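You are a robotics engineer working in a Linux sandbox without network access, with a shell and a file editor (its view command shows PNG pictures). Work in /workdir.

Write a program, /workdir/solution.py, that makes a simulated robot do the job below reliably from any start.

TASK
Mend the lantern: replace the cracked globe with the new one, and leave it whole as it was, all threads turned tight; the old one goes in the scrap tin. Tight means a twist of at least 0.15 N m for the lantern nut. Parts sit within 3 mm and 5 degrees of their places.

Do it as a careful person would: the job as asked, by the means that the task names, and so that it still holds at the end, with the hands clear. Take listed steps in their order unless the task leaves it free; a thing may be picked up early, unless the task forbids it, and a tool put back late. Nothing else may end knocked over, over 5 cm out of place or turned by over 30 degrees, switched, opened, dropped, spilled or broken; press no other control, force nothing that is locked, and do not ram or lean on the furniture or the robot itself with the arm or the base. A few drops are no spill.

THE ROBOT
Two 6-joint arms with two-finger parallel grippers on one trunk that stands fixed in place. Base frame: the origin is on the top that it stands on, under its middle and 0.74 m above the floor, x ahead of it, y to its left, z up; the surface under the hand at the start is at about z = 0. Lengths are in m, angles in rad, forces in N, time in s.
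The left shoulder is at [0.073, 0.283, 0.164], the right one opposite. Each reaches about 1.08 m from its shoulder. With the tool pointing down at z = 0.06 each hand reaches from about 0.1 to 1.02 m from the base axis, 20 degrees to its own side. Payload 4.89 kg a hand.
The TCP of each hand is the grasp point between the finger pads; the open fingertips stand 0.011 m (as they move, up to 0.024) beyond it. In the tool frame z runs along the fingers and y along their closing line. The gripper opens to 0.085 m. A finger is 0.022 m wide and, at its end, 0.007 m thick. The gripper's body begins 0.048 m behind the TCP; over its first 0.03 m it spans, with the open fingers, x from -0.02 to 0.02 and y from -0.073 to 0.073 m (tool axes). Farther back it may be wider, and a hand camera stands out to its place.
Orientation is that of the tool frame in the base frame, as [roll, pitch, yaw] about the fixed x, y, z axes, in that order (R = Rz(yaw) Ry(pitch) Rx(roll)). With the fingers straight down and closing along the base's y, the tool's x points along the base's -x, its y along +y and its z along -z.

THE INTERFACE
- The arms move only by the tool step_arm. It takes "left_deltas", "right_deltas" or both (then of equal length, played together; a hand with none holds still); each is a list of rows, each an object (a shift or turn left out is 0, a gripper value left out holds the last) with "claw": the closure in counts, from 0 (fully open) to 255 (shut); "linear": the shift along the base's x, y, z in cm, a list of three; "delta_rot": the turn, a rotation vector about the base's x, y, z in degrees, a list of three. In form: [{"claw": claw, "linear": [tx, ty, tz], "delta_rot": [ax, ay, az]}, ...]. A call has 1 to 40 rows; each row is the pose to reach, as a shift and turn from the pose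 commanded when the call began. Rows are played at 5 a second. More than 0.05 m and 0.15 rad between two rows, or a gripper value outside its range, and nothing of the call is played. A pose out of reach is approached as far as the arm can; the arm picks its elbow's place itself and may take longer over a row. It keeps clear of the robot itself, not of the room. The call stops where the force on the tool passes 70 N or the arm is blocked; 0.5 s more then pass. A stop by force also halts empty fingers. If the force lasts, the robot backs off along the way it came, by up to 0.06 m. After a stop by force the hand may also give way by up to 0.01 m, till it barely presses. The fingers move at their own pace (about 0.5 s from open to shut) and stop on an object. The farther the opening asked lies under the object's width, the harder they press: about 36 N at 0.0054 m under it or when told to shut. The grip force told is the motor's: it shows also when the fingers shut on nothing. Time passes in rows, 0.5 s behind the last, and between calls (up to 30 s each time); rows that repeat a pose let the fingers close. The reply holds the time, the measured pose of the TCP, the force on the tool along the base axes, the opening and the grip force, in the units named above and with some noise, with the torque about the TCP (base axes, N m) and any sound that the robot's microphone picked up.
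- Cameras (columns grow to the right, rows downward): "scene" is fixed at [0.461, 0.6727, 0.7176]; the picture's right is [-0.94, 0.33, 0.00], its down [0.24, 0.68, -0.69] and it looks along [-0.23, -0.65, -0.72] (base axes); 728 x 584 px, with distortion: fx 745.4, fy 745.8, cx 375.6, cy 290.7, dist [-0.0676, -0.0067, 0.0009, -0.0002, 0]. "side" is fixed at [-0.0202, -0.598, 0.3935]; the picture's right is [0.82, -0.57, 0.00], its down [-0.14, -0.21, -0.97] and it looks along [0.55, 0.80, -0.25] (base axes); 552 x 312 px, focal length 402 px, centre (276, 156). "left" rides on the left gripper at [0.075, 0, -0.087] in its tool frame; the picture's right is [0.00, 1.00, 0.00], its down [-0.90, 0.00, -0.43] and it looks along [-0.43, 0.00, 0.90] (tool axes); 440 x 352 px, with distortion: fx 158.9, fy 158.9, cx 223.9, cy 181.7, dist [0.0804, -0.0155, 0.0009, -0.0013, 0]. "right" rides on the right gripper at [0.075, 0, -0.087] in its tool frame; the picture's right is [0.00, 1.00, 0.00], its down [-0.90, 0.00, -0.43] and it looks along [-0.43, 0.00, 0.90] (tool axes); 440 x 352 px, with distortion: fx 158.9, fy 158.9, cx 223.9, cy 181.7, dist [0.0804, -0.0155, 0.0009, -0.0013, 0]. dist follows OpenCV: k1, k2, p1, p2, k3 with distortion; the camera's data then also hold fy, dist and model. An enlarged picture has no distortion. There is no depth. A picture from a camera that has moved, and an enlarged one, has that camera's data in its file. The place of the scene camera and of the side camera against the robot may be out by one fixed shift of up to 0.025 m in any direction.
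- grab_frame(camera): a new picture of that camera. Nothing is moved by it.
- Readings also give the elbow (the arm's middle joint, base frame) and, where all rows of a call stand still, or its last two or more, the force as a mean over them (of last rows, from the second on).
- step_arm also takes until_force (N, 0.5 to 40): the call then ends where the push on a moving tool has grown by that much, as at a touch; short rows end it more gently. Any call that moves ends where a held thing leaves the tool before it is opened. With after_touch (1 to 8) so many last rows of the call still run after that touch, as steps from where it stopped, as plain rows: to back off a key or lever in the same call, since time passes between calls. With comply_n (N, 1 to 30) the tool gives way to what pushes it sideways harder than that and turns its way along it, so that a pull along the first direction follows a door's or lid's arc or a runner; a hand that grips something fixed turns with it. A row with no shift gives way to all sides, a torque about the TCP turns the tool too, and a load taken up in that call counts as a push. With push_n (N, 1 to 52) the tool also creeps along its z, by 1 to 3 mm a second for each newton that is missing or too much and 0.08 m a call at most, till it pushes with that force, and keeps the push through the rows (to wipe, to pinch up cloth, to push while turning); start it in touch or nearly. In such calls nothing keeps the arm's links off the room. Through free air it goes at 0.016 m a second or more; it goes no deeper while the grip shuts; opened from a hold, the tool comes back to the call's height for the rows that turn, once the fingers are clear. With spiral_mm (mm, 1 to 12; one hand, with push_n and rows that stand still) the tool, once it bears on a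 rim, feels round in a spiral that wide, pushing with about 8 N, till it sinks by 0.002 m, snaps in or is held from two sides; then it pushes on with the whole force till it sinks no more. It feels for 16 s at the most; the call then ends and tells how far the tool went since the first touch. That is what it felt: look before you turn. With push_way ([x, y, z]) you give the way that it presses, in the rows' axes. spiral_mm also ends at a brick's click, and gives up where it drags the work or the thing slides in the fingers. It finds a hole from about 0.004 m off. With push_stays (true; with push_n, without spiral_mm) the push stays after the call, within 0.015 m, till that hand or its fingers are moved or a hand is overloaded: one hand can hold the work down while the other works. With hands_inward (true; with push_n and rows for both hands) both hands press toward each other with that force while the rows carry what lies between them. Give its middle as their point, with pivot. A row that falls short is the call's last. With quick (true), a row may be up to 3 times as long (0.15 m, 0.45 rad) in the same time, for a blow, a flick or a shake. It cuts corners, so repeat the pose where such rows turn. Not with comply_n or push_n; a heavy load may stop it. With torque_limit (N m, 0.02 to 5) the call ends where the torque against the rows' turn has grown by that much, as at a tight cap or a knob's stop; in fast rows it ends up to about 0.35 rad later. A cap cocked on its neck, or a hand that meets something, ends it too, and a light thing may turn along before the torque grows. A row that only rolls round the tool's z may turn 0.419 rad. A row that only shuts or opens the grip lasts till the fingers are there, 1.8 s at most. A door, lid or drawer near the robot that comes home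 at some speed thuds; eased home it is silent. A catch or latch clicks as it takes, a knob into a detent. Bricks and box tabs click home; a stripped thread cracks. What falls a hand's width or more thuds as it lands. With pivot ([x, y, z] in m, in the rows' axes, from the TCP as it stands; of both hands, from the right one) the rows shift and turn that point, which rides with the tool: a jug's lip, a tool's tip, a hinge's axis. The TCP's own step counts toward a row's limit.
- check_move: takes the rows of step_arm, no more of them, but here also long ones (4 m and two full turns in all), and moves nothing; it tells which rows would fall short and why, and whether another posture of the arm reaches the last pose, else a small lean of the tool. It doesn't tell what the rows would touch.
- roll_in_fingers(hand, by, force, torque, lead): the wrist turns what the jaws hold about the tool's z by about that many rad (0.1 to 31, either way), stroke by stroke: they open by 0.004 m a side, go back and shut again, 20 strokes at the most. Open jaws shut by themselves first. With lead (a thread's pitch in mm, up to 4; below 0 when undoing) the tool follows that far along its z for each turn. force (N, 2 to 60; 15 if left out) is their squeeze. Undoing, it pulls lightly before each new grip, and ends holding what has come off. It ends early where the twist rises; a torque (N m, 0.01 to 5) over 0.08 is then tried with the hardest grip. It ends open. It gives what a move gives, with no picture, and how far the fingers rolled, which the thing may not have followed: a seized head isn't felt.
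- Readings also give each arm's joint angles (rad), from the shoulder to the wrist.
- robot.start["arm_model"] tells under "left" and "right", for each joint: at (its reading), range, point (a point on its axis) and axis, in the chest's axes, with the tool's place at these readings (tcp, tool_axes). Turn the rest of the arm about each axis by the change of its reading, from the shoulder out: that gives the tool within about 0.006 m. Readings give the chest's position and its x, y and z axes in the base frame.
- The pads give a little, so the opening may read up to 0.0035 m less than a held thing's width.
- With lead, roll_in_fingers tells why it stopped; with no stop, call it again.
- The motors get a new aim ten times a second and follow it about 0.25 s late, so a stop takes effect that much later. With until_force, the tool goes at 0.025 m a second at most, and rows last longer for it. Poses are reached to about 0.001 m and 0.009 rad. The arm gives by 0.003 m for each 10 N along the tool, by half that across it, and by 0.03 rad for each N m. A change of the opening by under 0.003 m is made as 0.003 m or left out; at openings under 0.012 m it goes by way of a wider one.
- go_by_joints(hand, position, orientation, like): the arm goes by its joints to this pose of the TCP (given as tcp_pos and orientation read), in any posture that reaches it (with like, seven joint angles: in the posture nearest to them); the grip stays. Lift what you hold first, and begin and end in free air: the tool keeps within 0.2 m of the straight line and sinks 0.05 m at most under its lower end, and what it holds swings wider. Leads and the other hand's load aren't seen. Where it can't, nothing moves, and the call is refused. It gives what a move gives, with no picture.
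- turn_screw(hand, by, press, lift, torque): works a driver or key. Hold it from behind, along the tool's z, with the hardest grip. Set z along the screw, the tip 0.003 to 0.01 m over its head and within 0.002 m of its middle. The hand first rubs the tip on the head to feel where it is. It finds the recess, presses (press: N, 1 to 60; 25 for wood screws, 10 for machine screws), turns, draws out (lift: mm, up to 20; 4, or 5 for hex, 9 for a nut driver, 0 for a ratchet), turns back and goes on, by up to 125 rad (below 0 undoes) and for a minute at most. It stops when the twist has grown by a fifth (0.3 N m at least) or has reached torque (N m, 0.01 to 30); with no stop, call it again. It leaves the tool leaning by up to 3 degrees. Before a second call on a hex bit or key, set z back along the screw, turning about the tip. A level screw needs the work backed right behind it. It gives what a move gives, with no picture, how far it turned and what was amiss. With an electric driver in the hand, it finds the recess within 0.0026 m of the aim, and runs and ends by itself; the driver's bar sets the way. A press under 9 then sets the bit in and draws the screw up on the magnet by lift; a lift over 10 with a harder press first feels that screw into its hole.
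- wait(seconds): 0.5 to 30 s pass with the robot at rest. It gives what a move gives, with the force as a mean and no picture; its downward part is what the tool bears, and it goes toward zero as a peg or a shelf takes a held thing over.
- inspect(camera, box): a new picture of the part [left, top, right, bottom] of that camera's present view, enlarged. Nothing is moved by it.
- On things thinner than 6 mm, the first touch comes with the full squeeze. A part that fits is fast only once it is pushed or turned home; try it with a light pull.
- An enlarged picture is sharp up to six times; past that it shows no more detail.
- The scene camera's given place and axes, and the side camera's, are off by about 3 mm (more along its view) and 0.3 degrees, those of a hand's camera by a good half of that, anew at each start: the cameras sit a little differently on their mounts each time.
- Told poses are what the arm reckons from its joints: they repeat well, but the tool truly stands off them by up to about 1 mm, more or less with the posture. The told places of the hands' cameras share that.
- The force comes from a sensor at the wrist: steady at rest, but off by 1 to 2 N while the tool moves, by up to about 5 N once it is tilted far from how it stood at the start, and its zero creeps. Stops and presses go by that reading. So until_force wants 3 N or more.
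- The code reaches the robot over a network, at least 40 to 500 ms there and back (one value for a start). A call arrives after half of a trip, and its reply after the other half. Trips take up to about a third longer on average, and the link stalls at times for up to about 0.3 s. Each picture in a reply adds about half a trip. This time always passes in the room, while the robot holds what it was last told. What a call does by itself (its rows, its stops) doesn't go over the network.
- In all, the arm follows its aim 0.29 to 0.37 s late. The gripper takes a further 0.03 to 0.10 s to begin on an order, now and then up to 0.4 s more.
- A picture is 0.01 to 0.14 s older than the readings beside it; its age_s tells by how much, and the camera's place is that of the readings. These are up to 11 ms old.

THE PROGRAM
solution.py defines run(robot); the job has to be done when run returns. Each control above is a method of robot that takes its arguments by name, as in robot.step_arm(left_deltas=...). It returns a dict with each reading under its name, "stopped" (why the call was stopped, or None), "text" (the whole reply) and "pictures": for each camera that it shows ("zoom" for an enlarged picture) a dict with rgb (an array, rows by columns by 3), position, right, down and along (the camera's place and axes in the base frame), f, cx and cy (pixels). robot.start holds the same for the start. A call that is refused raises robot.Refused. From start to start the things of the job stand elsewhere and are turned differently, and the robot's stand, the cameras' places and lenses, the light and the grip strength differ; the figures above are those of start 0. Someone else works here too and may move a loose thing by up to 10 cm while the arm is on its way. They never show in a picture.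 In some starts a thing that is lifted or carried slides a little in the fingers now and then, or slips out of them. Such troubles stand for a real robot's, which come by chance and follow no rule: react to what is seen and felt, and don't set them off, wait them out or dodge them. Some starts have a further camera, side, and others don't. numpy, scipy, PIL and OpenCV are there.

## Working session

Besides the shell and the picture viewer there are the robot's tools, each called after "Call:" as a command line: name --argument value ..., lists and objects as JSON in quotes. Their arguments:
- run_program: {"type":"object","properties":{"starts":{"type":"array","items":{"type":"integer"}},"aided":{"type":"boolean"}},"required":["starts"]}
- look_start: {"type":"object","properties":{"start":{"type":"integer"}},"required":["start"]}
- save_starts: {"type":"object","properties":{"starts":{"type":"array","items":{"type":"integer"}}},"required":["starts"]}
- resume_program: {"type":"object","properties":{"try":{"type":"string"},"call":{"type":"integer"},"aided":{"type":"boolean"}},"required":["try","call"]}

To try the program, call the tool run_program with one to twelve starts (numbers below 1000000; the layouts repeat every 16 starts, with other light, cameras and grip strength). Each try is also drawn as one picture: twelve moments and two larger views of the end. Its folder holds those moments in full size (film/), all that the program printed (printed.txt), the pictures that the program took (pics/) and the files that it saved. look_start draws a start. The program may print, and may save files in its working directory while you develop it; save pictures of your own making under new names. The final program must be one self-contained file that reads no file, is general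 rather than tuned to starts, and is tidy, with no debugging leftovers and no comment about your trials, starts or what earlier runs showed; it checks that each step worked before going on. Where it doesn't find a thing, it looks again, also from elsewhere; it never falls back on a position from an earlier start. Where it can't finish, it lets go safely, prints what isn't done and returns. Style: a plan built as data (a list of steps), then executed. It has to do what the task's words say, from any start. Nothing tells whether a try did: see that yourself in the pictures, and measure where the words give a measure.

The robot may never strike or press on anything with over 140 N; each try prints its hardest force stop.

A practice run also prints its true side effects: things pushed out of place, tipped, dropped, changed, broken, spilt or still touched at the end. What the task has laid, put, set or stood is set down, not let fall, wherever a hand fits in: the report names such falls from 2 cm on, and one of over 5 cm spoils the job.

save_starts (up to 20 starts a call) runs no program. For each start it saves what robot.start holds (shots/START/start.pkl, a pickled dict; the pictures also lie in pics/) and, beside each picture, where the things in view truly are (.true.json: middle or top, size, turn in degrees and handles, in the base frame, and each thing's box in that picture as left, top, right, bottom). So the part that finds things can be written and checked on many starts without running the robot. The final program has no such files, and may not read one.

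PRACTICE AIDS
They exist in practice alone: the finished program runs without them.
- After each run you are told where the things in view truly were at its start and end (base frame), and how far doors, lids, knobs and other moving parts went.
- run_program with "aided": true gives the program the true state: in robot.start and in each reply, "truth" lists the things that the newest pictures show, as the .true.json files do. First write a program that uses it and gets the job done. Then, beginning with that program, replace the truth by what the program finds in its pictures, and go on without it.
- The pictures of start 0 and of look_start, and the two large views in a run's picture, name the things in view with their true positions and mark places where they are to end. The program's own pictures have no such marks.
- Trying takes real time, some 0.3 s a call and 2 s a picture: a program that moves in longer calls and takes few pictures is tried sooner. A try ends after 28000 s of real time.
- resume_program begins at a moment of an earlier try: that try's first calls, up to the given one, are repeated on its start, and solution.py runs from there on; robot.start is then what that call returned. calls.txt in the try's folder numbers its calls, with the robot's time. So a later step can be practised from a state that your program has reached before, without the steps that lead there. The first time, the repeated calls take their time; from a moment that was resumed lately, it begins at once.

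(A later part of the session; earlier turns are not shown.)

```bash
cd /workdir && cat src/d_hand.py src/f_plan.py src/z_dev.py
```

```text
# ---------------------------------------------------------------- the hand

FINGERS_DOWN = Rotation.from_euler("y", 180, degrees=True)
FULL_OPENING = 0.085
LIGHT_TOUCH = 4.0
FIRM_TOUCH = 6.0


def claw(opening):
    return int(round(255 * (1 - opening / FULL_OPENING)))


def hand_bulk(opening):
    """Upright cylinders that enclose the hand, in its frame: x, y, radius, bottom."""
    fingers = [(0, side * (opening / 2 + out), radius, bottom)
               for side in (-1, 1) for out, radius, bottom in ((0.004, 0.012, -0.024), (0.015, 0.02, 0.01))]
    return fingers + [(0, 0, 0.05, 0.045), (-0.082, 0, 0.032, 0.068), (0.045, 0, 0.035, 0.09)]


def camera_pose(picture):
    return Pose(np.array(picture["position"]),
                Rotation.from_matrix(np.column_stack([picture[axis] for axis in ("right", "down", "along")])))


class Hand:
    """One arm with its gripper and camera. Its pose is upright when the fingers point down and close along y."""

    def __init__(self, robot, side):
        self.robot, self.side, self.reading = robot, side, robot.start
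        self.reading_error, self.looks = np.zeros(3), []
        self.pose = self.aim = self.measured_pose()
        self.poses_averaged = 1
        self.lens = robot.start["pictures"][side]
        self.camera = self.pose.inverse() * camera_pose(self.lens)
        self.mount_error = np.zeros(6)

    def read(self, name):
        return self.reading[f"{self.side}_{name}"]

    def measured_pose(self):
        return Pose(self.read("tcp_pos") - self.reading_error,
                    Rotation.from_euler("xyz", self.read("orientation")) * FINGERS_DOWN)

    def way_to(self, goal):
        """The shift in cm and the turn in degrees that lead from the commanded pose to another."""
        return 100 * (goal.position - self.aim.position), (goal.rotation * self.aim.rotation.inv()).as_rotvec(degrees=True)

    def play(self, rows, **options):
        """Plays rows; tells whether a force or torque limit among the options ended them.

        Rows count from the commanded pose, which isn't told, and the measured one scatters round it. So the
        commanded pose is followed through the rows and averaged with what is measured.
        """
        self.reading = self.robot.step_arm(**{f"{self.side}_deltas": rows}, **options)
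        self.pose, stopped = self.measured_pose(), self.reading["stopped"]
        shift, turn = (np.array(rows[-1].get(key, np.zeros(3))) for key in ("linear", "delta_rot"))
        self.aim = Pose(self.aim.position + shift / 100, Rotation.from_rotvec(turn, degrees=True) * self.aim.rotation)
        shift, turn = self.way_to(self.pose)
        astray = stopped or np.linalg.norm(shift) > 0.2 or np.linalg.norm(turn) > 1.5
        self.poses_averaged = 1 if astray else min(self.poses_averaged + 1, 6)
        self.aim = Pose(self.aim.position + shift / 100 / self.poses_averaged,
                        Rotation.from_rotvec(turn / self.poses_averaged, degrees=True) * self.aim.rotation)
        if stopped and (not options or "left the tool" in stopped):
            raise Setback(stopped.split(";")[0])
        return bool(stopped)

    def move(self, goal, pace=0.03, **options):
        shift, turn = self.way_to(goal)
        count = int(min(38, max(np.linalg.norm(shift) / (100 * pace), np.linalg.norm(turn) / 7))) + 1
        shares = [*np.arange(1, count + 1) / count, 1.0]
        return self.play([{"linear": list(share * shift), "delta_rot": list(share * turn)} for share in shares], **options)

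    def feel(self, goal, pace=0.005):
        """Moves gently; tells whether it touched something on the way."""
        return self.move(goal, pace, until_force=LIGHT_TOUCH)

    def wiggle(self, radius):
        """Goes once round a small level circle while pressing down."""
        round_trip = circle(100 * radius, 0.0, 10)[:, :3]
        self.play([{"linear": list(point)} for point in round_trip] + [{}] * 2, push_n=FIRM_TOUCH)

    def rise(self, height=CARRY_HEIGHT):
        if self.aim.position[2] < height - 0.002:
            self.move(self.aim.at(height), pace=0.015)

    def travel(self, goal):
        """Goes over everything to a pose in free air."""
        if flat_distance(self.pose.position, goal.position) > 0.03 or np.linalg.norm(self.way_to(goal)[1]) > 20:
            self.rise()
            self.move(goal.at(max(CARRY_HEIGHT, goal.position[2])))
        shift, turn = self.way_to(goal)
        if np.linalg.norm(shift) > 0.1 or np.linalg.norm(turn) > 1:
            self.move(goal, pace=0.02)

    def reaches(self, goal):
        ways = map(self.way_to, (goal.at(CARRY_HEIGHT), goal.raised(-0.02)))
        rows = [{"linear": list(shift), "delta_rot": list(turn)} for shift, turn in ways]
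        return "hand would fall short" not in self.robot.check_move(**{f"{self.side}_deltas": rows})["text"]

    def grip(self, opening):
        self.play([{"claw": claw(opening)}] * 2)

    def holds(self, width):
        return self.read("gripper_force") > 6 and abs(self.read("grip_width") - width) < 0.005

    def look(self, point, half):
        """An enlarged view of what lies within half of a point."""
        x, y, z = (self.pose * self.camera).inverse().apply(point)
        aside = np.array([x, y]) / max(z, 0.02)
        size = np.array(self.lens["rgb"].shape[1::-1])
        bulge = 1 + self.lens.get("dist", [0])[0] * min(aside @ aside, 2)
        middle = np.clip([self.lens["cx"], self.lens["cy"]] + self.lens["f"] * aside * bulge, 20, size - 20)
        reach = max(30, half * self.lens["f"] / max(z, 0.02)) * size / size[1]
        box = [*np.maximum(middle - reach, 0), *np.minimum(middle + reach, size)]
        picture = self.robot.inspect(camera=self.side, box=[int(edge) for edge in box])["pictures"]["zoom"]
        self.pose = camera_pose(picture) * self.camera.inverse()
        self.looks.append((self.pose.rotation, picture["position"] - self.read("tcp_pos")))
        return View(picture, self.mount_error)

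    def align(self):
        """Makes the told places of the tool and of the camera agree, from the looks taken at several turns."""
        terms = np.vstack([np.hstack([rotation.as_matrix(), -np.eye(3)]) for rotation, _ in self.looks])
        gaps = np.concatenate([apart - rotation.apply(self.camera.position) for rotation, apart in self.looks])
        change = np.linalg.solve(terms.T @ terms + 0.05 * np.eye(6), terms.T @ gaps)
        self.camera, self.reading_error = Pose(self.camera.position + change[:3], self.camera.rotation), change[3:]
        self.pose = self.aim = self.measured_pose()
        self.poses_averaged = 1


# ---------------------------------------------------------------- the plan

@dataclass(frozen=True)
class Step:
    what: str
    action: Callable
    parts: tuple = ()


PLAN = [
    Step("find the things", Job.survey),
    Step("calibrate the hand's camera", Job.calibrate),
    Step("unscrew the first nut", Job.unscrew, ("first nut",)),
    Step("put the first nut aside", Job.put_aside, ("first nut",)),
    Step("unscrew the second nut", Job.unscrew, ("second nut",)),
    Step("put the second nut aside", Job.put_aside, ("second nut",)),
    Step("put the hood aside", Job.put_aside, ("hood",)),
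    Step("put the cracked globe in the tin", Job.discard, ("cracked globe",)),
    Step("seat the new globe", Job.fit, ("new globe",)),
    Step("put the hood back", Job.fit, ("hood",)),
    Step("set the first nut on its rod", Job.fit, ("first nut",)),
    Step("screw the first nut down", Job.screw_down, ("first nut",)),
    Step("set the second nut on its rod", Job.fit, ("second nut",)),
    Step("screw the second nut down", Job.screw_down, ("second nut",)),
    Step("tighten the first nut", Job.tighten, ("first nut",)),
    Step("tighten the second nut", Job.tighten, ("second nut",)),
    Step("see that the cracked globe is still in the tin", Job.discard, ("cracked globe",)),
    Step("take the hand away", Job.withdraw),
]


def run(robot):
    job = Job(robot)
    for number, step in enumerate(PLAN):
        if not job.carry_out(step):
            job.carry_out(Step("let go", Job.let_go))
            print("Not done: " + "; ".join(step.what for step in PLAN[number:]) + ".")
            return
    print("The lantern is mended.")


# ================================================================ development wrapper (not part of the final file)
import pickle, sys, time, builtins, traceback
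np.set_printoptions(precision=4, suppress=True, linewidth=200)
_log = open("log.txt", "w", buffering=1)
_state = {"truth": {}, "calls": 0, "job": None, "t": 0}
def _say(*a): builtins.print(f"[{_state['calls']:4d} {_state['t']:6.1f}]", *a, file=_log)
def print(*a):
    _say("PRINT", *a); builtins.print(f"[{_state['calls']}]", *a)
def _f(x):
    if isinstance(x, Pose): return f"({x.position} y{x.yaw:.1f} t{x.tilt:.1f})"
    if isinstance(x, Thing): return x.name
    if isinstance(x, (float, np.floating)): return f"{x:.4f}"
    if isinstance(x, (View,)) or callable(x): return "."
    if isinstance(x, tuple): return "(" + ",".join(map(_f, x)) + ")"
    return str(x)
class _Robot:
    def __init__(s, r): s.r = r; s.start = r.start; s.Refused = r.Refused
    def __getattr__(s, name):
        def call(**kw):
            out = getattr(s.r, name)(**kw); _state["calls"] += 1; _state["t"] = out.get("t", _state["t"])
            if name == "step_arm" and "left_deltas" in kw:
                opt = {k: v for k, v in kw.items() if "deltas" not in k}
                extra = [x for x in out["text"].split("\n") if not x.startswith(("left", "right", "chest", "t:", "stopped"))]
                _say("   arm", len(kw["left_deltas"]), opt or "", out["left_tcp_pos"], "yaw %.1f" % Pose(0, Rotation.from_euler("xyz", out["left_orientation"]) * FINGERS_DOWN).yaw,
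                     "F", out["left_wrist_force"], "Mz", out["left_moment"][2], "w", out["left_grip_width"], "g", out["left_gripper_force"], (out["stopped"] or "")[:90], extra or "")
            if name == "check_move": _say("   check", out["text"][:150])
            if name == "inspect":
                _state["pics"] = _state.get("pics", 0) + 1; _say("   picture", _state["pics"], kw["box"])
            for t in out.get("truth") or []:
                if "centre" in t and "yaw" in t and "tilt" in t and "foot_top_z" in t and t["name"] not in ("lantern leaflet",):
                    key = (t["name"], tuple(t["centre"]), t["yaw"], t["tilt"])
                    if key not in _state["truth"]: _state["truth"][key] = 1; _say("      TRUE", t["name"], t["centre"], "yaw", t["yaw"], "tilt", t["tilt"], t["foot_top_z"])
            return out
        return call
def _trace(cls, name, after=None):
    fn = getattr(cls, name)
    def w(self, *a, **k):
        out = fn(self, *a, **k); _say(" ", name, *map(_f, a), "->", _f(out), after(self, *a) if after else ""); return out
    setattr(cls, name, w)
_trace(Job, "spot", lambda s, t, *a: _f(t.pose) + " " + str(_state.pop("q", "")))
_trace(Job, "check_grip", lambda s: _f(s.in_hand))
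_trace(Job, "close_on", lambda s, p: _f(s.in_hand))
_trace(Job, "measure", lambda s, p: _f(p.pose))
_look = Hand.look
def _look2(self, *a):
    v = _look(self, *a); _say("    aim", _f(self.aim), "cam-aim", np.round((self.pose.position - self.aim.position) * 1000, 1), "read-aim", np.round((self.measured_pose().position - self.aim.position) * 1000, 1), self.poses_averaged); return v

for _n in ("parking_pose", "roomy_pose", "search", "stands_at", "set_down", "find_again", "twist"): _trace(Job, _n)
_sightings = sightings
def sightings(*a, **k):
    out = _sightings(*a, **k); _state["q"] = [round(q, 2) for _, q in out[:3]]; return out
_carry = Job.carry_out
def _carry_out(self, step):
    _say("STEP", step.what, "cpu %.0f" % time.process_time())
    pickle.dump(dict(calls=_state["calls"], mount=self.hand.mount_error, camera=(self.hand.camera.position, self.hand.camera.rotation), reading_error=self.hand.reading_error, board=self.board and (self.board.pose.position, self.board.pose.yaw, self.board.half),
                     things={t.name: (t.place, t.pose and (t.pose.position, t.pose.rotation), t.seat and t.seat.position) for t in (self.lantern, self.tin, *self.parts.values())},
                     held=self.held and (self.held.name, self.in_hand.position, self.in_hand.rotation)), open(f"state_{PLAN.index(step) if step in PLAN else 99:02d}.pkl", "wb"))
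    ok = _carry(self, step)
    if step.action.__name__ == "survey" and self.board: _say("  board", _f(self.board.pose), self.board.half, "globe", _f(self.parts["new globe"].pose), "tin", _f(self.tin.pose))
    if step.action.__name__ == "calibrate": _say("  mount", self.hand.mount_error * 1000, self.hand.camera.position * 1000, self.hand.reading_error * 1000, _f(self.lantern.pose))
    return ok
Job.carry_out = _carry_out
_least = least_squares
def least_squares(*a, **k):
    out = _least(*a, **k); _say("  residuals", np.round(out.fun, 1)); return out
_run = run
def run(robot):
    try: _run(_Robot(robot))
    except Exception: _say(traceback.format_exc()); raise
    builtins.print("sim time", _state["t"], "calls", _state["calls"], "pictures", _state.get("pics"), "cpu %.0f" % time.process_time())
```

```bash
cd /workdir && cat src/e_job.py
```

```text
# ---------------------------------------------------------------- the job

ON_BOARD, ON_LANTERN, IN_TIN, IN_HAND, LOST = "on the board", "on the lantern", "in the tin", "in the hand", "lost"
HOVER = 0.055
STROKE = 92.0
FREE_YAWS = np.arange(-120, 31, 15)
WIGGLES = (0.0007, 0.0013, 0.002)


@dataclass(frozen=True)
class Grip:
    """How a part is handled."""
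    rise: float      # of the hand over the part's origin
    turn: float      # of the hand against the rods' line
    width: float
    opening: float
    squeeze: float   # the opening that is asked for to hold it
    entry: float     # how far it sinks into its seat after the first possible touch


NUT_GRIP = Grip(rise=0.0145, turn=0, width=0.028, opening=0.038, squeeze=0.022, entry=0.0065)
HOOD_GRIP = Grip(rise=0.0475, turn=90, width=0.0375, opening=0.056, squeeze=0.03, entry=0.0165)
GLOBE_GRIP = Grip(rise=-0.007, turn=0, width=0.054, opening=0.085, squeeze=0.05, entry=0.01)


@dataclass(eq=False)
class Thing:
    name: str
    shape: Shape
    place: str
    grip: Grip = None
    seat: Pose = None   # in the lantern's frame
    pose: Pose = None


def easy_yaw(yaw):
    """Of a yaw and its opposite, the one in the middle of the wrist's range."""
    return wrap(yaw + 45, 180) - 45


class Job:
    def __init__(self, robot):
        self.hand, self.spare_hand = Hand(robot, "left"), Hand(robot, "right")
        self.lantern, self.tin = Thing("lantern", TANK, ON_BOARD), Thing("scrap tin", TIN, ON_BOARD)
        self.parts = {part.name: part for part in (
            Thing("first nut", NUT, ON_LANTERN, NUT_GRIP, upright([ROD_SPAN, 0, NUT_TIGHT])),
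            Thing("second nut", NUT, ON_LANTERN, NUT_GRIP, upright([-ROD_SPAN, 0, NUT_TIGHT])),
            Thing("hood", HOOD, ON_LANTERN, HOOD_GRIP, upright([0, 0, HOOD_SEAT])),
            Thing("cracked globe", GLOBE, ON_LANTERN, GLOBE_GRIP, upright([0, 0, GLOBE_SEAT])),
            Thing("new globe", GLOBE, ON_BOARD, GLOBE_GRIP, upright([0, 0, GLOBE_SEAT])))}
        self.nuts = [part for part in self.parts.values() if part.shape is NUT]
        self.board = self.held = self.in_hand = None
        self.tried_places = []

    # ------------------------------------------------------------ where things are

    def standing(self, besides):
        """The things that stand by themselves, as far as they have been found."""
        return [thing for thing in (self.lantern, self.tin, *self.parts.values())
                if thing.place in (ON_BOARD, IN_TIN) and thing.pose and thing is not besides]

    def mounted(self):
        return [part for part in self.parts.values() if part.place == ON_LANTERN]

    def shape_of(self, thing):
        """A thing's shape; the lantern's is that of what is uppermost on it."""
        if thing is not self.lantern:
            return thing.shape
        hooded = self.parts["hood"].place == ON_LANTERN
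        edges = [] if hooded else [tank_edges(UP)]
        for part in self.mounted():
            if part.shape is NUT:
                edges.append(moved(circle(0.0142, 0.0, 40), part.seat))
            elif part.shape is HOOD or not hooded:
                edges.append(moved(part.shape.edges(UP), part.seat))
        patch = moved(HOOD.patch, self.parts["hood"].seat) if hooded else TANK.patch
        return replace(TANK, edges=lambda eye: np.vstack(edges), patch=patch)

    def note(self, thing, pose):
        thing.pose = pose
        if thing is self.lantern:
            thing.pose = upright(pose.position, easy_yaw(pose.yaw))
            for part in self.mounted():
                part.pose = thing.pose * part.seat

    def vacant(self, thing, points):
        """Which of the points a loose thing could stand on."""
        free = self.board.behind_by(points) < 0.01
        for other in self.standing(thing):
            if other is self.lantern or other.shape is thing.shape:
                free &= np.linalg.norm((points - other.pose.position)[:, :2], axis=1) > other.shape.size
        return free

    def spot(self, thing, view, radius=0.012, turn=10.0):
        """Notes a thing's pose if the view shows it near where it is believed to be."""
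        shape = self.shape_of(thing)
        allowed = (lambda points: self.vacant(thing, points)) if self.board and thing.place == ON_BOARD else None
        for pose, likeness in sightings(view, shape, thing.pose, radius, 180 if shape is NUT else turn, allowed)[:1]:
            if likeness > shape.likeness:
                self.note(thing, pose)
                return True
        return False

    def look_at(self, thing, margin=0.02):
        middle = at_height(thing.pose.position, 0.12) if thing is self.lantern else thing.pose.position
        return self.hand.look(middle, thing.shape.size + margin)

    def overview(self, point, yaw=0.0, half=0.25):
        """A wide view of the board round a point."""
        self.hand.travel(upright(at_height(point, SURVEY_HEIGHT), yaw))
        return self.hand.look(at_height(point, 0.06), half)

    def search(self, thing):
        """Finds a thing from high up: near where it was believed to be, or else anywhere."""
        thing = self.lantern if thing.place == ON_LANTERN else thing
        last = thing.pose.position
        for point, yaw, radius in [(last, 0, 0.13), (last, -90, 0.13)] + [(point, 0, 0.6) for point in WORK_AREA]:
            view = self.overview(point, yaw, 0.2)
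            if self.spot(thing, view) or self.spot(thing, view, radius, 180):
                return
        raise Setback(f"the {thing.name} isn't in sight")

    def room(self, cylinders, positions, yaw, besides):
        """How clear of all else the cylinders (x, y, radius, bottom) stay when their frame is at each position."""
        least = np.full(len(positions), np.inf)
        for x, y, radius, bottom in cylinders:
            foot = positions + spin(yaw).apply([x, y, bottom])
            least = np.minimum(least, 0.025 + 0.4 * foot[:, 2] - radius - self.board.behind_by(foot))
            for other in self.standing(besides):
                for other_x, other_y, other_radius, top in other.shape.bulk:
                    away = foot - other.pose.apply([other_x, other_y, top])
                    aside = np.linalg.norm(away[:, :2], axis=1) - radius - other_radius
                    least = np.minimum(least, np.maximum(aside, away[:, 2]))
        return least

    def first_reachable(self, choices):
        """Of (merit, position, yaw), the best hand pose that has room and is within reach."""
        for merit, position, yaw in sorted(choices, key=lambda choice: -choice[0])[:60]:
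            if self.hand.reaches(upright(position, yaw)):
                return upright(position, yaw)
        raise Setback("the hand finds no room")

    def roomy_pose(self, part, position):
        """The hand's pose at a position, turned so that it keeps clear of all but the part."""
        yaws = FREE_YAWS
        if part.shape.period:
            yaws = np.unique(yaws + wrap(part.pose.yaw + part.grip.turn - yaws, part.shape.period).round())
            yaws = yaws[np.abs(yaws + 45) <= 90]
        rooms = [self.room(hand_bulk(part.grip.opening), position[None], yaw, part)[0] for yaw in yaws]
        return self.first_reachable([(min(room, 0.03) - 2e-5 * abs(yaw + 45), position, yaw)
                                     for room, yaw in zip(rooms, yaws) if room > -0.004])

    def carried_bulk(self, part):
        drop = -part.grip.rise - part.shape.depth
        return [(*spin(-part.grip.turn).apply([x, y, 0])[:2], radius, drop) for x, y, radius, _ in part.shape.bulk]

    def parking_pose(self, part):
        """The hand's pose for setting a part down on a free place of the board."""
        carried = self.carried_bulk(part)
        spots = level_grid(at_height(self.board.pose.position, BOARD_TOP + part.shape.depth + part.grip.rise), 0.34, 0.02)
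        for place in self.tried_places:
            spots = spots[np.linalg.norm((spots - place)[:, :2], axis=1) > 0.04]
        choices = []
        for yaw in FREE_YAWS[::2]:
            margin = np.min([self.board.inside_by(spots + spin(yaw).apply([x, y, 0])) - radius
                             for x, y, radius, _ in carried], axis=0)
            room = self.room(hand_bulk(part.grip.opening) + carried, spots, yaw, part)
            merit = (np.minimum(room, 0.035) + 0.5 * np.minimum(margin, 0.03) - 2e-5 * abs(yaw - self.hand.pose.yaw)
                     - 0.03 * np.linalg.norm(spots - self.lantern.pose.position, axis=1))
            fit = (room > 0.008) & (margin > 0.006)
            choices += [(value, spot, yaw) for value, spot in zip(merit[fit], spots[fit])]
        return self.first_reachable(choices)

    # ------------------------------------------------------------ getting ready

    def survey(self):
        """Finds the lantern, the board, the new globe and the tin."""
        for hand in (self.spare_hand, self.hand):
            hand.rise(SURVEY_HEIGHT)
        self.spare_hand.move(upright([0.5, -0.45, SURVEY_HEIGHT]))
        self.board = None
        for thing in (self.lantern, self.parts["new globe"], self.tin):
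            thing.pose = None
        for point in WORK_AREA:
            self.lantern.pose = upright(at_height(point, 0.0))
            if self.spot(self.lantern, self.overview(point), 0.25, 180):
                break
        else:
            raise Setback("the lantern isn't in sight")
        middle = self.lantern.pose.position
        views = [self.overview(middle + [0.03, aside, 0]) for aside in (0.14, -0.18)]
        self.board = Board(views, middle)
        for thing in (self.parts["new globe"], self.tin):
            thing.pose = upright(self.board.pose.position + thing.shape.depth * UP)
            found = [sighting for view in views for sighting in
                     sightings(view, thing.shape, thing.pose, 0.36, 180, lambda points: self.vacant(thing, points))]
            pose, likeness = max(found, key=lambda sighting: sighting[1], default=(None, 0))
            if likeness > thing.shape.likeness:
                thing.pose = pose
            else:
                self.search(thing)

    def calibrate(self):
        """Finds how the camera really sits on the hand, from the nuts as seen from all round."""
        seen = []
        for yaw, height in ((0, 0.3), (90, 0.24), (45, 0.3), (-30, 0.24), (-75, 0.3), (-125, 0.24)):
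            goal = upright(at_height(self.lantern.pose.position, height), yaw)
            if not self.hand.reaches(goal):
                continue
            self.hand.move(goal)
            view = self.hand.look(at_height(goal.position, NUT_TIGHT), 0.07)
            seen += [(view, number, view.project(nut.pose.position))
                     for number, nut in enumerate(self.nuts) if self.spot(nut, view)]

        def misfit(unknown):
            for view, _, _ in seen:
                view.remount(unknown[:6])
            apart = [view.on_level(pixel, NUT_TIGHT)[:2] - unknown[6:].reshape(2, 2)[number] for view, number, pixel in seen]
            span = np.linalg.norm(unknown[6:8] - unknown[8:]) - 2 * ROD_SPAN
            return np.concatenate([unknown[:3] / 0.002, unknown[3:6] / 0.003, np.ravel(apart) / 0.00015, [span / 0.00003]])

        start = np.concatenate([np.zeros(6), *(nut.pose.position[:2] for nut in self.nuts)])
        fit = least_squares(misfit, start, x_scale=0.001, loss="soft_l1")
        if len(seen) < 8 or np.sqrt(np.mean(fit.fun[6:] ** 2)) > 3:
            self.search(self.lantern)
            raise Setback("the views of the nuts don't agree")
        self.hand.mount_error = fit.x[:6]
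        self.hand.align()
        first, second = fit.x[6:].reshape(2, 2)
        self.note(self.lantern, upright(at_height((first + second) / 2, 0.0), heading(first - second)))

    # ------------------------------------------------------------ picking up

    def working_yaw(self, part):
        """The hand's yaw at which the fingers have room round a part on the lantern."""
        return easy_yaw(self.lantern.pose.yaw + part.grip.turn)

    def grasp_pose(self, part):
        if part.place == ON_LANTERN:
            return self.round_part(part, self.working_yaw(part))
        return self.roomy_pose(part, part.pose.position + part.grip.rise * UP)

    def reach_for(self, part):
        """Brings the open fingers round a part."""
        for _ in range(3):
            grasp = self.grasp_pose(part)
            self.hand.travel(grasp.raised(HOVER))
            self.hand.grip(part.grip.opening)
            if self.spot(part, self.look_at(part)):
                break
            self.search(part)
        else:
            raise Setback(f"the {part.name} isn't where it seemed to be")
        yaw = grasp.yaw
        if part.shape.period:
            yaw += wrap(part.pose.yaw + part.grip.turn - yaw, part.shape.period)
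        self.hand.move(self.round_part(part, yaw).raised(HOVER - 0.01))
        if self.hand.feel(self.round_part(part, yaw)):
            raise Setback(f"the fingers met something on their way to the {part.name}")
        self.centre_on(part, yaw)

    @staticmethod
    def round_part(part, yaw):
        return upright(part.pose.position + part.grip.rise * UP, yaw)

    def measure(self, part):
        """Measures the part between the fingers; of a nut on its rod also the height."""
        view = self.look_at(part, 0.008)
        if not self.spot(part, view, 0.006):
            raise Setback(f"the {part.name} isn't between the fingers")
        if part.shape is NUT and part.place == ON_LANTERN:
            part.pose, _ = refine(view, NUT, part.pose, ANY_HEIGHT)
            part.seat = part.seat.at(part.pose.position[2])

    def centre_on(self, part, yaw):
        self.measure(part)
        self.hand.move(self.round_part(part, yaw))

    def close_on(self, part):
        self.hand.grip(part.grip.squeeze)
        if not self.hand.holds(part.grip.width):
            raise Setback(f"the fingers didn't take the {part.name}")
        part.pose, _ = refine(self.look_at(part, 0.008), part.shape, part.pose)
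        self.held, self.in_hand = part, self.hand.pose.inverse() * part.pose

    def lift(self, part):
        if self.hand.feel(self.hand.aim.raised(part.grip.entry + 0.008), pace=0.002):
            self.held = None
            raise Setback(f"the {part.name} is stuck")
        part.place = IN_HAND
        self.hand.rise()

    def pick_up(self, part):
        if self.held is not part:
            self.reach_for(part)
            self.close_on(part)
            self.lift(part)

    def check_grip(self):
        """Measures how the held part lies in the fingers; tells whether it has slid."""
        part = self.held
        view = self.hand.look(self.hand.pose.apply(self.in_hand.position), part.shape.size + 0.012)
        hand, expected = self.hand.pose, self.hand.pose * self.in_hand
        pads, found = hand.apply([0, 0, -0.012]), []
        for pitch in range(-20, 21, 4):
            swing = Rotation.from_rotvec(hand.rotation.apply([0, pitch, 0]), degrees=True)
            guess = Pose(pads + swing.apply(expected.position - pads), swing * expected.rotation)
            found += [refine(view, part.shape, pose, (0.004, 0.002, 0.004, 1, 5), axes=hand.rotation)
                      for pose, _ in sightings(view, part.shape, guess, 0.014, 15 if part.shape is NUT else 5, count=1)]
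        pose, likeness = max(found, key=lambda sighting: sighting[1], default=(None, 0))
        if not self.hand.holds(part.grip.width) or likeness < 0.8 * part.shape.likeness:
            raise Setback(f"the {part.name} doesn't lie in the fingers as it should")
        slid = np.linalg.norm(pose.position - expected.position) > 0.0015 or (expected.inverse() * pose).tilt > 2
        if not slid:
            pose, _ = refine(view, part.shape, expected)
        self.in_hand = hand.inverse() * pose
        return slid

    # ------------------------------------------------------------ setting down

    def delivery_pose(self, target, yaw):
        """The hand's pose, near a yaw, that brings the held part upright to a target."""
        axis = self.in_hand.rotation.apply(UP)
        righting = Rotation.align_vectors([UP], [axis])[0]
        if self.held.shape is HOOD:
            yaw += wrap(target.yaw - yaw - Pose(axis, righting * self.in_hand.rotation).yaw, 180)
        rotation = spin(yaw) * righting
        return Pose(target.position - rotation.apply(self.in_hand.position), rotation)

    def set_down(self, target, yaw, entry=0.0):
        """Lowers the held part until it bears on its target, and lets go; entry is the depth of a close seat."""
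        part, gap = self.held, entry + 0.005
        self.check_grip()
        self.hand.travel(self.delivery_pose(target, yaw).at(self.hand.aim.position[2]))
        if self.hand.feel(self.delivery_pose(target, yaw).raised(gap)):
            raise Setback(f"the {part.name} met something on its way down")
        self.check_grip()
        goal = self.delivery_pose(target, yaw)
        self.hand.move(goal.raised(gap))
        touched = self.hand.feel(goal.raised(-0.008), pace=0.0015)

        def too_high():
            return self.hand.pose.position[2] - goal.position[2] > 0.003

        for radius in WIGGLES if entry else ():
            if too_high():
                self.hand.wiggle(radius)
        if not touched or too_high():
            raise Setback(f"the {part.name} didn't come to rest at the right height")
        part.pose = upright((self.hand.pose * self.in_hand).at(target.position[2]).position, (self.hand.pose * self.in_hand).yaw)
        self.hand.grip(part.grip.opening)
        self.held = None
        self.hand.feel(self.hand.aim.raised(HOVER))

    def stands_at(self, part, position, within):
        """Looks whether a part stands upright at a position."""
        view = self.look_at(part)
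        if not self.spot(part, view):
            return False
        pose, _ = refine(view, part.shape, part.pose, ANY_HEIGHT)
        return flat_distance(part.pose.position, position) < within and abs(pose.position[2] - position[2]) < 0.004

    def free_place(self, part):
        """Takes the held part over a free place of the board; returns the hand's pose for setting it down."""
        for _ in range(3):
            goal = self.parking_pose(part)
            self.hand.travel(goal.at(CARRY_HEIGHT))
            view = self.hand.look(goal.position, 0.2)
            for thing in self.standing(self.lantern):
                if flat_distance(thing.pose.position, goal.position) < 0.2 and not self.spot(thing, view):
                    self.spot(thing, view, 0.11, 180)
            bulk = hand_bulk(part.grip.opening) + self.carried_bulk(part)
            if self.room(bulk, goal.position[None], goal.yaw, part)[0] > 0.004:
                return goal
        raise Setback("the board has no free place")

    def put_aside(self, part):
        """Sets a part down on a free place of the board."""
        if part.place != ON_BOARD:
            self.pick_up(part)
            goal = self.free_place(part)
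            self.tried_places.append(goal.position)
            self.set_down(upright(goal.position - part.grip.rise * UP, goal.yaw - part.grip.turn), goal.yaw)
            part.place = ON_BOARD
            if self.stands_at(part, part.pose.position, 0.01):
                return
        self.search(part)

    def discard(self, part):
        """Stands a part in the scrap tin."""
        if part.place != IN_TIN:
            self.pick_up(part)
            self.search(self.tin)
            middle = at_height(self.tin.pose.position, TIN_FLOOR + part.shape.depth)
            self.set_down(upright(middle), self.roomy_pose(part, middle + part.grip.rise * UP).yaw)
            part.place = IN_TIN
        self.search(self.tin)
        self.search(part)
        if np.abs(self.tin.pose.inverse().apply(part.pose.position)[:2]).max() > TIN.size - part.shape.size:
            part.place, part.pose = ON_BOARD, part.pose.at(BOARD_TOP + part.shape.depth)
            raise Setback(f"the {part.name} stands outside the tin")

    def hover_over_seat(self, part):
        """Measures the lantern from where the hand doesn't hide it."""
        for _ in range(3):
            over = self.round_part(replace(part, pose=self.lantern.pose * part.seat), self.working_yaw(part))
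            self.hand.travel(over.at(CARRY_HEIGHT) * upright([0.025, 0, 0]))
            if self.spot(self.lantern, self.look_at(self.lantern)):
                return
            self.search(self.lantern)
        raise Setback("the lantern isn't where it seemed to be")

    def fit(self, part):
        """Sets a part into its seat on the lantern."""
        if part.place != ON_LANTERN:
            self.pick_up(part)
            self.hover_over_seat(part)
            if part.shape is NUT:
                part.seat = part.seat.at(NUT_LOOSE)
            target = self.lantern.pose * part.seat
            if part.shape is NUT:
                self.hand.move(upright(at_height(target.position, 0.228), self.working_yaw(part)))
                rod = Thing("rod", ROD, ON_LANTERN, pose=target.at(ROD_TIP))
                if not self.spot(rod, self.look_at(rod), 0.0025):
                    raise Setback("the rod's tip isn't in sight")
                target = rod.pose.at(NUT_LOOSE)
            self.set_down(target, self.working_yaw(part), part.grip.entry)
            part.place = ON_LANTERN
        self.hover_over_seat(part)
        if not self.stands_at(part, self.lantern.pose.apply(part.seat.position), 0.003):
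            raise Setback(f"the {part.name} doesn't sit right")

    # ------------------------------------------------------------ threads

    def take_stance(self, nut, turn, on_flats=False):
        """With the fingers round a nut, turns the hand to about that turn against the rods' line."""
        yaw = self.lantern.pose.yaw + turn
        if on_flats:
            yaw += wrap(nut.pose.yaw - yaw, NUT.period)
        self.hand.move(upright(self.hand.aim.position, yaw))
        self.centre_on(nut, yaw)

    def wind(self, nut, way, **options):
        """Four strokes on a nut, 1 to undo it and -1 to do it up; tells whether it went hard.

        The hand keeps its place where it can, as each new centring would walk the light lantern along.
        """
        wanted = self.round_part(nut, self.hand.aim.yaw)
        if flat_distance(wanted.position, self.hand.aim.position) > 0.0025:
            self.hand.move(wanted)
        elif abs(wanted.position[2] - self.hand.aim.position[2]) > 0.0012:
            self.hand.move(self.hand.aim.at(wanted.position[2]))
        turns = [{"delta_rot": [0, 0, angle]} for angle in np.linspace(0, way * STROKE, 5)]
        stroke = [{"claw": claw(0.024)}, *turns[1:], {**turns[-1], "claw": claw(nut.grip.opening)}, *turns[-2::-1]]
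        went_hard = self.hand.play(4 * stroke, **options)
        if went_hard:
            self.hand.grip(nut.grip.opening)
        self.measure(nut)
        return went_hard

    def unscrew(self, nut):
        """Unscrews a nut and lifts it off its rod."""
        if nut.place != ON_LANTERN:
            return
        self.hover_over_seat(nut)
        self.reach_for(nut)
        self.take_stance(nut, -STROKE / 2)
        for _ in range(10):
            nearly_off = nut.pose.position[2] > NUT_LOOSE - 0.0007
            self.wind(nut, 1)
            if nearly_off:
                break
        self.take_stance(nut, 0, on_flats=True)
        self.close_on(nut)
        self.lift(nut)

    def screw_down(self, nut):
        """Runs a nut down its thread until it meets the hood."""
        self.hover_over_seat(nut)
        self.reach_for(nut)
        self.take_stance(nut, STROKE / 2)
        for _ in range(12):
            if self.wind(nut, -1, torque_limit=0.12):
                break
        if nut.pose.position[2] > NUT_TIGHT + 0.0012:
            raise Setback(f"the {nut.name} isn't down on the hood")

    def twist(self):
        """Shuts the fingers and turns on in small steps, till the twist is reached or they slip; returns the most."""
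        idle, most = self.hand.read("moment")[2], 0.0
        self.hand.grip(0.0)
        for _ in range(40):
            self.hand.play([{"delta_rot": [0, 0, -1.5]}] * 3)
            felt = self.hand.read("moment")[2] - idle
            most = max(most, felt)
            if most >= TWIST or felt < most - 0.08:
                break
        return most

    def tighten(self, nut):
        """Turns a nut on until the wrist feels more than the twist that counts as tight."""
        self.hover_over_seat(nut)
        self.reach_for(nut)
        for _ in range(4):
            self.take_stance(nut, 30, on_flats=True)
            twist = self.twist()
            self.hand.grip(nut.grip.opening)
            self.measure(nut)
            if twist >= 1.3 * TIGHT and nut.pose.position[2] < NUT_TIGHT + 0.0012:
                print(f"The {nut.name} took a twist of {twist:.2f} N m.")
                return
        raise Setback(f"the {nut.name} isn't tight on the hood")

    # ------------------------------------------------------------ ending, and going on after a setback

    def withdraw(self):
        self.hand.rise(SURVEY_HEIGHT)

    def find_again(self, part):
        """Finds a part that has left the fingers: in its seat, or on the board."""
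        last, seat = part.pose, self.lantern.pose * part.seat
        if flat_distance(last.position, seat.position) < 0.03:
            part.pose = seat
            self.hand.travel(self.round_part(part, self.working_yaw(part)).raised(HOVER))
            if self.stands_at(part, seat.position, 0.008):
                part.place = ON_LANTERN
                return
        on_board = replace(part, place=ON_BOARD, pose=last.at(BOARD_TOP + part.shape.depth))
        self.search(on_board)
        part.place, part.pose = ON_BOARD, on_board.pose

    def recover(self):
        """Brings the hand clear, with the held part if it still has it."""
        self.hand.play([{}])
        part = self.held
        if part and not self.hand.holds(part.grip.width):
            self.held = None
            part.place, part.pose = LOST, upright(self.hand.pose.position, (self.hand.pose * self.in_hand).yaw)
        if not self.held:
            self.hand.grip(min(FULL_OPENING, self.hand.read("grip_width") + 0.012))
        self.hand.rise()

    def carry_out(self, step):
        """Does a step of the plan, several times if need be; tells whether it is done."""
        for attempt in range(TRIES):
            try:
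                if attempt:
                    self.recover()
                for part in self.parts.values():
                    if part.place == LOST:
                        self.find_again(part)
                step.action(self, *(self.parts[name] for name in step.parts))
                return True
            except (Setback, self.hand.robot.Refused) as setback:
                print(f"Trying to {step.what}: {setback}.")
        return False

    def let_go(self):
        """Sets down what the hand still holds, and takes the hand away."""
        self.recover()
        if self.held:
            self.put_aside(self.held)
        self.withdraw()
```

```bash
cd /workdir && ls && cat t_log.py t_lib.py zp.py mk_resume.py lg.sh src/x_resume.py && ls runs | tail -30
```

```text
__pycache__
build.sh
dev.py
final.py
lg.sh
mk_resume.py
mont.py
pics
runs
shots
solution.py
src
src_v1
start0
t_cal2.py
t_dim.py
t_find.py
t_hand.py
t_lib.py
t_log.py
t_x.py
t_y.py
truth.py
vis0.py
x_insert.py
zp.py
from t_lib import *
exec(open('/workdir/src/d_hand.py').read())
from zp import zpic
import re,glob
def nums(s): return np.array([float(x) for x in s.replace(',',' ').split()])
def state(run):
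    f=sorted(glob.glob(f'/workdir/runs/{run}/state_0[2-9].pkl'))[0]; return pickle.load(open(f,'rb'))
def events(run):
    """yields (line, picture number, latest truths by name)"""
    cur=0; T={}
    for l in open(f'/workdir/runs/{run}/log.txt'):
        m=re.search(r'picture (\d+) ',l)
        if m: cur=int(m[1])
        m=re.search(r'TRUE (.*?) \[(.*?)\] yaw (\S+) tilt (\S+) \[(.*?)\]',l)
        if m: T[m[1]]=(nums(m[2]),float(m[3]),float(m[4]),nums(m[5]))
        yield l,cur,T
def view_of(run,n,S):
    p=zpic(run,n); return View(p,S['mount']), camera_pose(p)*Pose(*S['camera']).inverse()
import sys,time,pickle
for f in ('a_head','b_vision','c_shapes'): exec(open(f'/workdir/src/{f}.py').read())
from truth import truth
from mont import mont
np.set_printoptions(precision=4,suppress=True,linewidth=200)
L=lambda t,r='007_start0':pickle.load(open(f'/workdir/runs/{r}/pk_{t}.pkl','rb'))
def draw(v,shape,pose,k=2,crop=None):
    im=cv2.resize(v.picture['rgb'][:,:,::-1],None,fx=k,fy=k,interpolation=cv2.INTER_CUBIC)
    E=shape.edges(pose.inverse().apply(v.position)) if hasattr(shape,'edges') else shape
    px=(v.project(pose.apply(E[:,:3]))+0.5)*k-0.5
    for p in px: cv2.circle(im,(int(round(p[0]*16)),int(round(p[1]*16))),16,(255,255,0),-1,cv2.LINE_AA,4)
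    if crop:
        lo=np.maximum(px.min(0)-crop,0).astype(int); hi=(px.max(0)+crop).astype(int); im=im[lo[1]:hi[1],lo[0]:hi[0]]
    return im
import glob,sys,json,cv2,numpy as np
def zfile(run,n): return sorted(glob.glob(f'/workdir/runs/{run}/pics/*_zoom.png'))[n-1]
def zpic(run,n):
    f=zfile(run,n); d=json.load(open(f[:-4]+'.json'))
    d={k:(np.array(v) if isinstance(v,list) else v) for k,v in d.items()}
    d['rgb']=cv2.imread(f)[:,:,::-1].copy(); return d
if __name__=='__main__':
    from mont import mont
    cols=int(sys.argv[1]); w=int(sys.argv[2]); run=sys.argv[3]
    ims=[]
    for n in sys.argv[4:]:
        im=cv2.imread(zfile(run,int(n))); cv2.putText(im,n,(4,18),0,0.6,(0,255,255),1); ims.append(im)
    mont(ims,'/workdir/pics/m.png',cols,w,int(w*0.8))
"""usage: mk_resume.py RUN STATE_NO [test.py] -> builds solution.py that goes on from that plan step"""
import sys,base64,pickle,os
run,no=sys.argv[1],int(sys.argv[2])
raw=open(f'runs/{run}/state_{no:02d}.pkl','rb').read()
print('calls',pickle.loads(raw)['calls'])
code=f'''
import base64
_S = pickle.loads(base64.b64decode({base64.b64encode(raw)!r}))
def _load(robot):
    r = _Robot(robot)
    start = dict(robot.wait(seconds=0.5)); start["pictures"] = {{c: robot.grab_frame(camera=c)["pictures"][c] for c in ("left", "right")}}
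    r.start = start
    job = Job(r); job.hand.mount_error = _S["mount"]
    if "camera" in _S: job.hand.camera = Pose(*_S["camera"]); job.hand.reading_error = _S["reading_error"]
    job.hand.pose = job.hand.aim = job.hand.measured_pose()
    job.board = Board.__new__(Board); job.board.pose = upright(*_S["board"][:2]); job.board.half = _S["board"][2]
    for t in (job.lantern, job.tin, *job.parts.values()):
        place, pose, seat = _S["things"][t.name]; t.place = place; t.pose = pose and Pose(*pose)
        if seat is not None: t.seat = upright(seat)
    if _S["held"]: job.held = job.parts[_S["held"][0]]; job.in_hand = Pose(*_S["held"][1:])
    return job
def _go(job):
    for step in PLAN[{no}:]:
        if not job.carry_out(step): print("FAILED", step.what); return
    print("DONE")
'''
if len(sys.argv)>3: code+=open(sys.argv[3]).read()
code+='''
def run(robot):
    try: _go(_load(robot))
    except Exception: _say(traceback.format_exc()); raise
'''
open('src/x_resume.py','w').write(code); os.system('./build.sh src/x_resume.py')
#!/bin/sh
# lg.sh RUN FROMCALL TOCALL
awk -v a=$2 -v b=$3 '{c=substr($0,2,4)+0} c>=a && c<=b' /workdir/runs/$1/log.txt | grep -v "check every\|TRUE \(lantern work\)" | sed "s/stopped in row/STOP/; s/(left hand): the force on the tool changed by as much as was asked; the c//; s/{'until_force': 4.0}/uf/; s/  */ /g" | cut -c1-190

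import base64
_S = pickle.loads(base64.b64decode(b'gASVOQcAAAAAAAB9lCiMBWNhbGxzlEtdjAVtb3VudJSMFm51bXB5Ll9jb3JlLm11bHRpYXJyYXmUjAxfcmVjb25zdHJ1Y3SUk5SMBW51bXB5lIwHbmRhcnJheZSTlEsAhZRDAWKUh5RSlChLAUsGhZRoBowFZHR5cGWUk5SMAmY4lImIh5RSlChLA4wBPJROTk5K/////0r/////SwB0lGKJQzBzlQqHBLRbv3eC23pt2GM/2lLnOA95KL/qvVXGTdJzP7T3CXf2Riu/514fs2fOMT+UdJRijAVib2FyZJRoBWgISwCFlGgKh5RSlChLAUsDhZRoEolDGAAAACALqtY/AAAAgGLEwj/6fmq8dJOIP5R0lGJHwAmOiAAAAABoBWgISwCFlGgKh5RSlChLAUsChZRoEolDEAAAAID2l8A/AAAAYPO90z+UdJRih5SMBnRoaW5nc5R9lCiMB2xhbnRlcm6UjAxvbiB0aGUgYm9hcmSUaAVoCEsAhZRoCoeUUpQoSwFLA4WUaBKJQxjq40SaktTYP9Tz58o0pMs/AAAAAAAAAACUdJRijCFzY2lweS5zcGF0aWFsLnRyYW5zZm9ybS5fcm90YXRpb26UjAhSb3RhdGlvbpSTlCmBlGgFaAhLAIWUaAqHlFKUKEsBSwFLBIaUaBKJQyAAAAAAAAAAAAAAAAAAAAAA1k/mQyZd6b9aBTrgyILjP5R0lGKIhpRihpROh5SMCXNjcmFwIHRpbpRoKGgFaAhLAIWUaAqHlFKUKEsBSwOFlGgSiUMY+MT0nmeA1j9sCQmDHvWQP9du5/up8aI/lHSUYmgxKYGUaAVoCEsAhZRoCoeUUpQoSwFLAUsEhpRoEolDIFnnWuzlW2W8TQGqOc3qW7yx4ZCTIIW/vzdwJhmrwe8/lHSUYoiGlGKGlE6HlIwJZmlyc3QgbnV0lIwLaW4gdGhlIGhhbmSUaAVoCEsAhZRoCoeUUpQoSwFLA4WUaBKJQxgyysUioU/YP4LUTAMjtcQ/YwHAyyHExT+UdJRiaDEpgZRoBWgISwCFlGgKh5RSlChLAUsBSwSGlGgSiUMgnfNYIFkI2by0f3AePAjLvDByRzRK8uS/JjT5OR4x6D+UdJRiiIaUYoaUaAVoCEsAhZRoCoeUUpQoSwFLA4WUaBKJQxj6fmq8dJOoPwAAAAAAAAAA/QHAyyHExT+UdJRih5SMCnNlY29uZCBudXSUjA5vbiB0aGUgbGFudGVybpRoBWgISwCFlGgKh5RSlChLAUsDhZRoEolDGOZDffNJntk/yIZysjnK0D93vp8aL93EP5R0lGJoMSmBlGgFaAhLAIWUaAqHlFKUKEsBSwFLBIaUaBKJQyAAAAAAAAAAAAAAAAAAAAAA1k/mQyZd6b9aBTrgyILjP5R0lGKIhpRihpRoBWgISwCFlGgKh5RSlChLAUsDhZRoEolDGPp+arx0k6i/AAAAAAAAAAB3vp8aL93EP5R0lGKHlIwEaG9vZJRoZmgFaAhLAIWUaAqHlFKUKEsBSwOFlGgSiUMY6uNEmpLU2D/U8+fKNKTLP2recYqO5MI/lHSUYmgxKYGUaAVoCEsAhZRoCoeUUpQoSwFLAUsEhpRoEolDIAAAAAAAAAAAAAAAAAAAAADWT+ZDJl3pv1oFOuDIguM/lHSUYoiGlGKGlGgFaAhLAIWUaAqHlFKUKEsBSwOFlGgSiUMYAAAAAAAAAAAAAAAAAAAAAGrecYqO5MI/lHSUYoeUjA1jcmFja2VkIGdsb2JllGhmaAVoCEsAhZRoCoeUUpQoSwFLA4WUaBKJQxjq40SaktTYP9Tz58o0pMs/kxgEVg4twj+UdJRiaDEpgZRoBWgISwCFlGgKh5RSlChLAUsBSwSGlGgSiUMgAAAAAAAAAAAAAAAAAAAAANZP5kMmXem/WgU64MiC4z+UdJRiiIaUYoaUaAVoCEsAhZRoCoeUUpQoSwFLA4WUaBKJQxgAAAAAAAAAAAAAAAAAAAAAkxgEVg4twj+UdJRih5SMCW5ldyBnbG9iZZRoKGgFaAhLAIWUaAqHlFKUKEsBSwOFlGgSiUMYqERo0uY53T9iSGZ4MjXWPz0nMQisHLo/lHSUYmgxKYGUaAVoCEsAhZRoCoeUUpQoSwFLAUsEhpRoEolDIJ1Z5gnwI2G8IjEX7X08hbwVvpsxWG+ruwAAAAAAAPA/lHSUYoiGlGKGlGgFaAhLAIWUaAqHlFKUKEsBSwOFlGgSiUMYAAAAAAAAAAAAAAAAAAAAAJMYBFYOLcI/lHSUYoeUdYwEaGVsZJRoTWgFaAhLAIWUaAqHlFKUKEsBSwOFlGgSiUMYALS5LpPqM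b8AlnXYehxIP0DAcU1Gkoy/lHSUYmgxKYGUaAVoCEsAhZRoCoeUUpQoSwFLAUsEhpRoEolDIAhEFeP+jUk/NdG0F68cJb8q/jkJ8uPJP9o8kkKrVu8/lHSUYoiGlGKHlHUu'))
def _load(robot):
    r = _Robot(robot)
    start = dict(robot.wait(seconds=0.5)); start["pictures"] = {c: robot.grab_frame(camera=c)["pictures"][c] for c in ("left", "right")}
    r.start = start
    job = Job(r); job.hand.mount_error = _S["mount"]
    if "camera" in _S: job.hand.camera = Pose(*_S["camera"]); job.hand.reading_error = _S["reading_error"]
    job.hand.pose = job.hand.aim = job.hand.measured_pose()
    job.board = Board.__new__(Board); job.board.pose = upright(*_S["board"][:2]); job.board.half = _S["board"][2]
    for t in (job.lantern, job.tin, *job.parts.values()):
        place, pose, seat = _S["things"][t.name]; t.place = place; t.pose = pose and Pose(*pose)
        if seat is not None: t.seat = upright(seat)
    if _S["held"]: job.held = job.parts[_S["held"][0]]; job.in_hand = Pose(*_S["held"][1:])
    return job
def _go(job):
    for step in PLAN[3:]:
        if not job.carry_out(step): print("FAILED", step.what); return
    print("DONE")
def _go(job):
    nut = job.parts["first nut"]; hand = job.hand
    hand.mount_error = np.array([-1.7298, 2.5307, 0.4217, 5.5362, -0.0357, 0.3486]) / 1000
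    for off in ([0.001, 0], [0, -0.0015], [-0.0015, 0.0015]):
        job.hover_over_seat(nut)
        target = job.lantern.pose * nut.seat
        hand.move(upright(at_height(target.position, 0.228), job.working_yaw(nut)))
        rod = Thing("rod", ROD, ON_LANTERN, pose=target.at(ROD_TIP))
        job.spot(rod, job.look_at(rod), 0.0025)
        job.check_grip()
        goal = job.delivery_pose(upright(at_height(rod.pose.position, NUT_LOOSE) + [*off, 0]), job.working_yaw(nut))
        _say("OFFSET", off, _f(goal))
        hand.feel(goal.raised(0.0115)); hand.feel(goal.raised(-0.008), pace=0.0015)
        for radius in WIGGLES:
            if hand.pose.position[2] - goal.position[2] > 0.003: hand.wiggle(radius)
        job.check_grip()
        if hand.feel(hand.aim.raised(0.015), pace=0.002): _say("STUCK"); hand.grip(0.038); job.held = None; nut.place = ON_LANTERN; hand.rise(); break
        hand.rise()
    for step in PLAN[10:12] + PLAN[14:15]:
        if not job.carry_out(step): print("FAILED", step.what); return
    hand.rise()

def run(robot):
    try: _go(_load(robot))
    except Exception: _say(traceback.format_exc()); raise
004_start0
005_start0
006_start0
007_start0
008_start0
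009_start0
009_start1
009_start2
009_start3
009_start4
009_start5
009_start7
009_start8
010_start0
010_start3
011_start0
011_start3
012_start3
013_start16
013_start17
013_start18
013_start20
013_start21
013_start22
013_start23
013_start26
013_start27
013_start28
013_start29
013_start31
```

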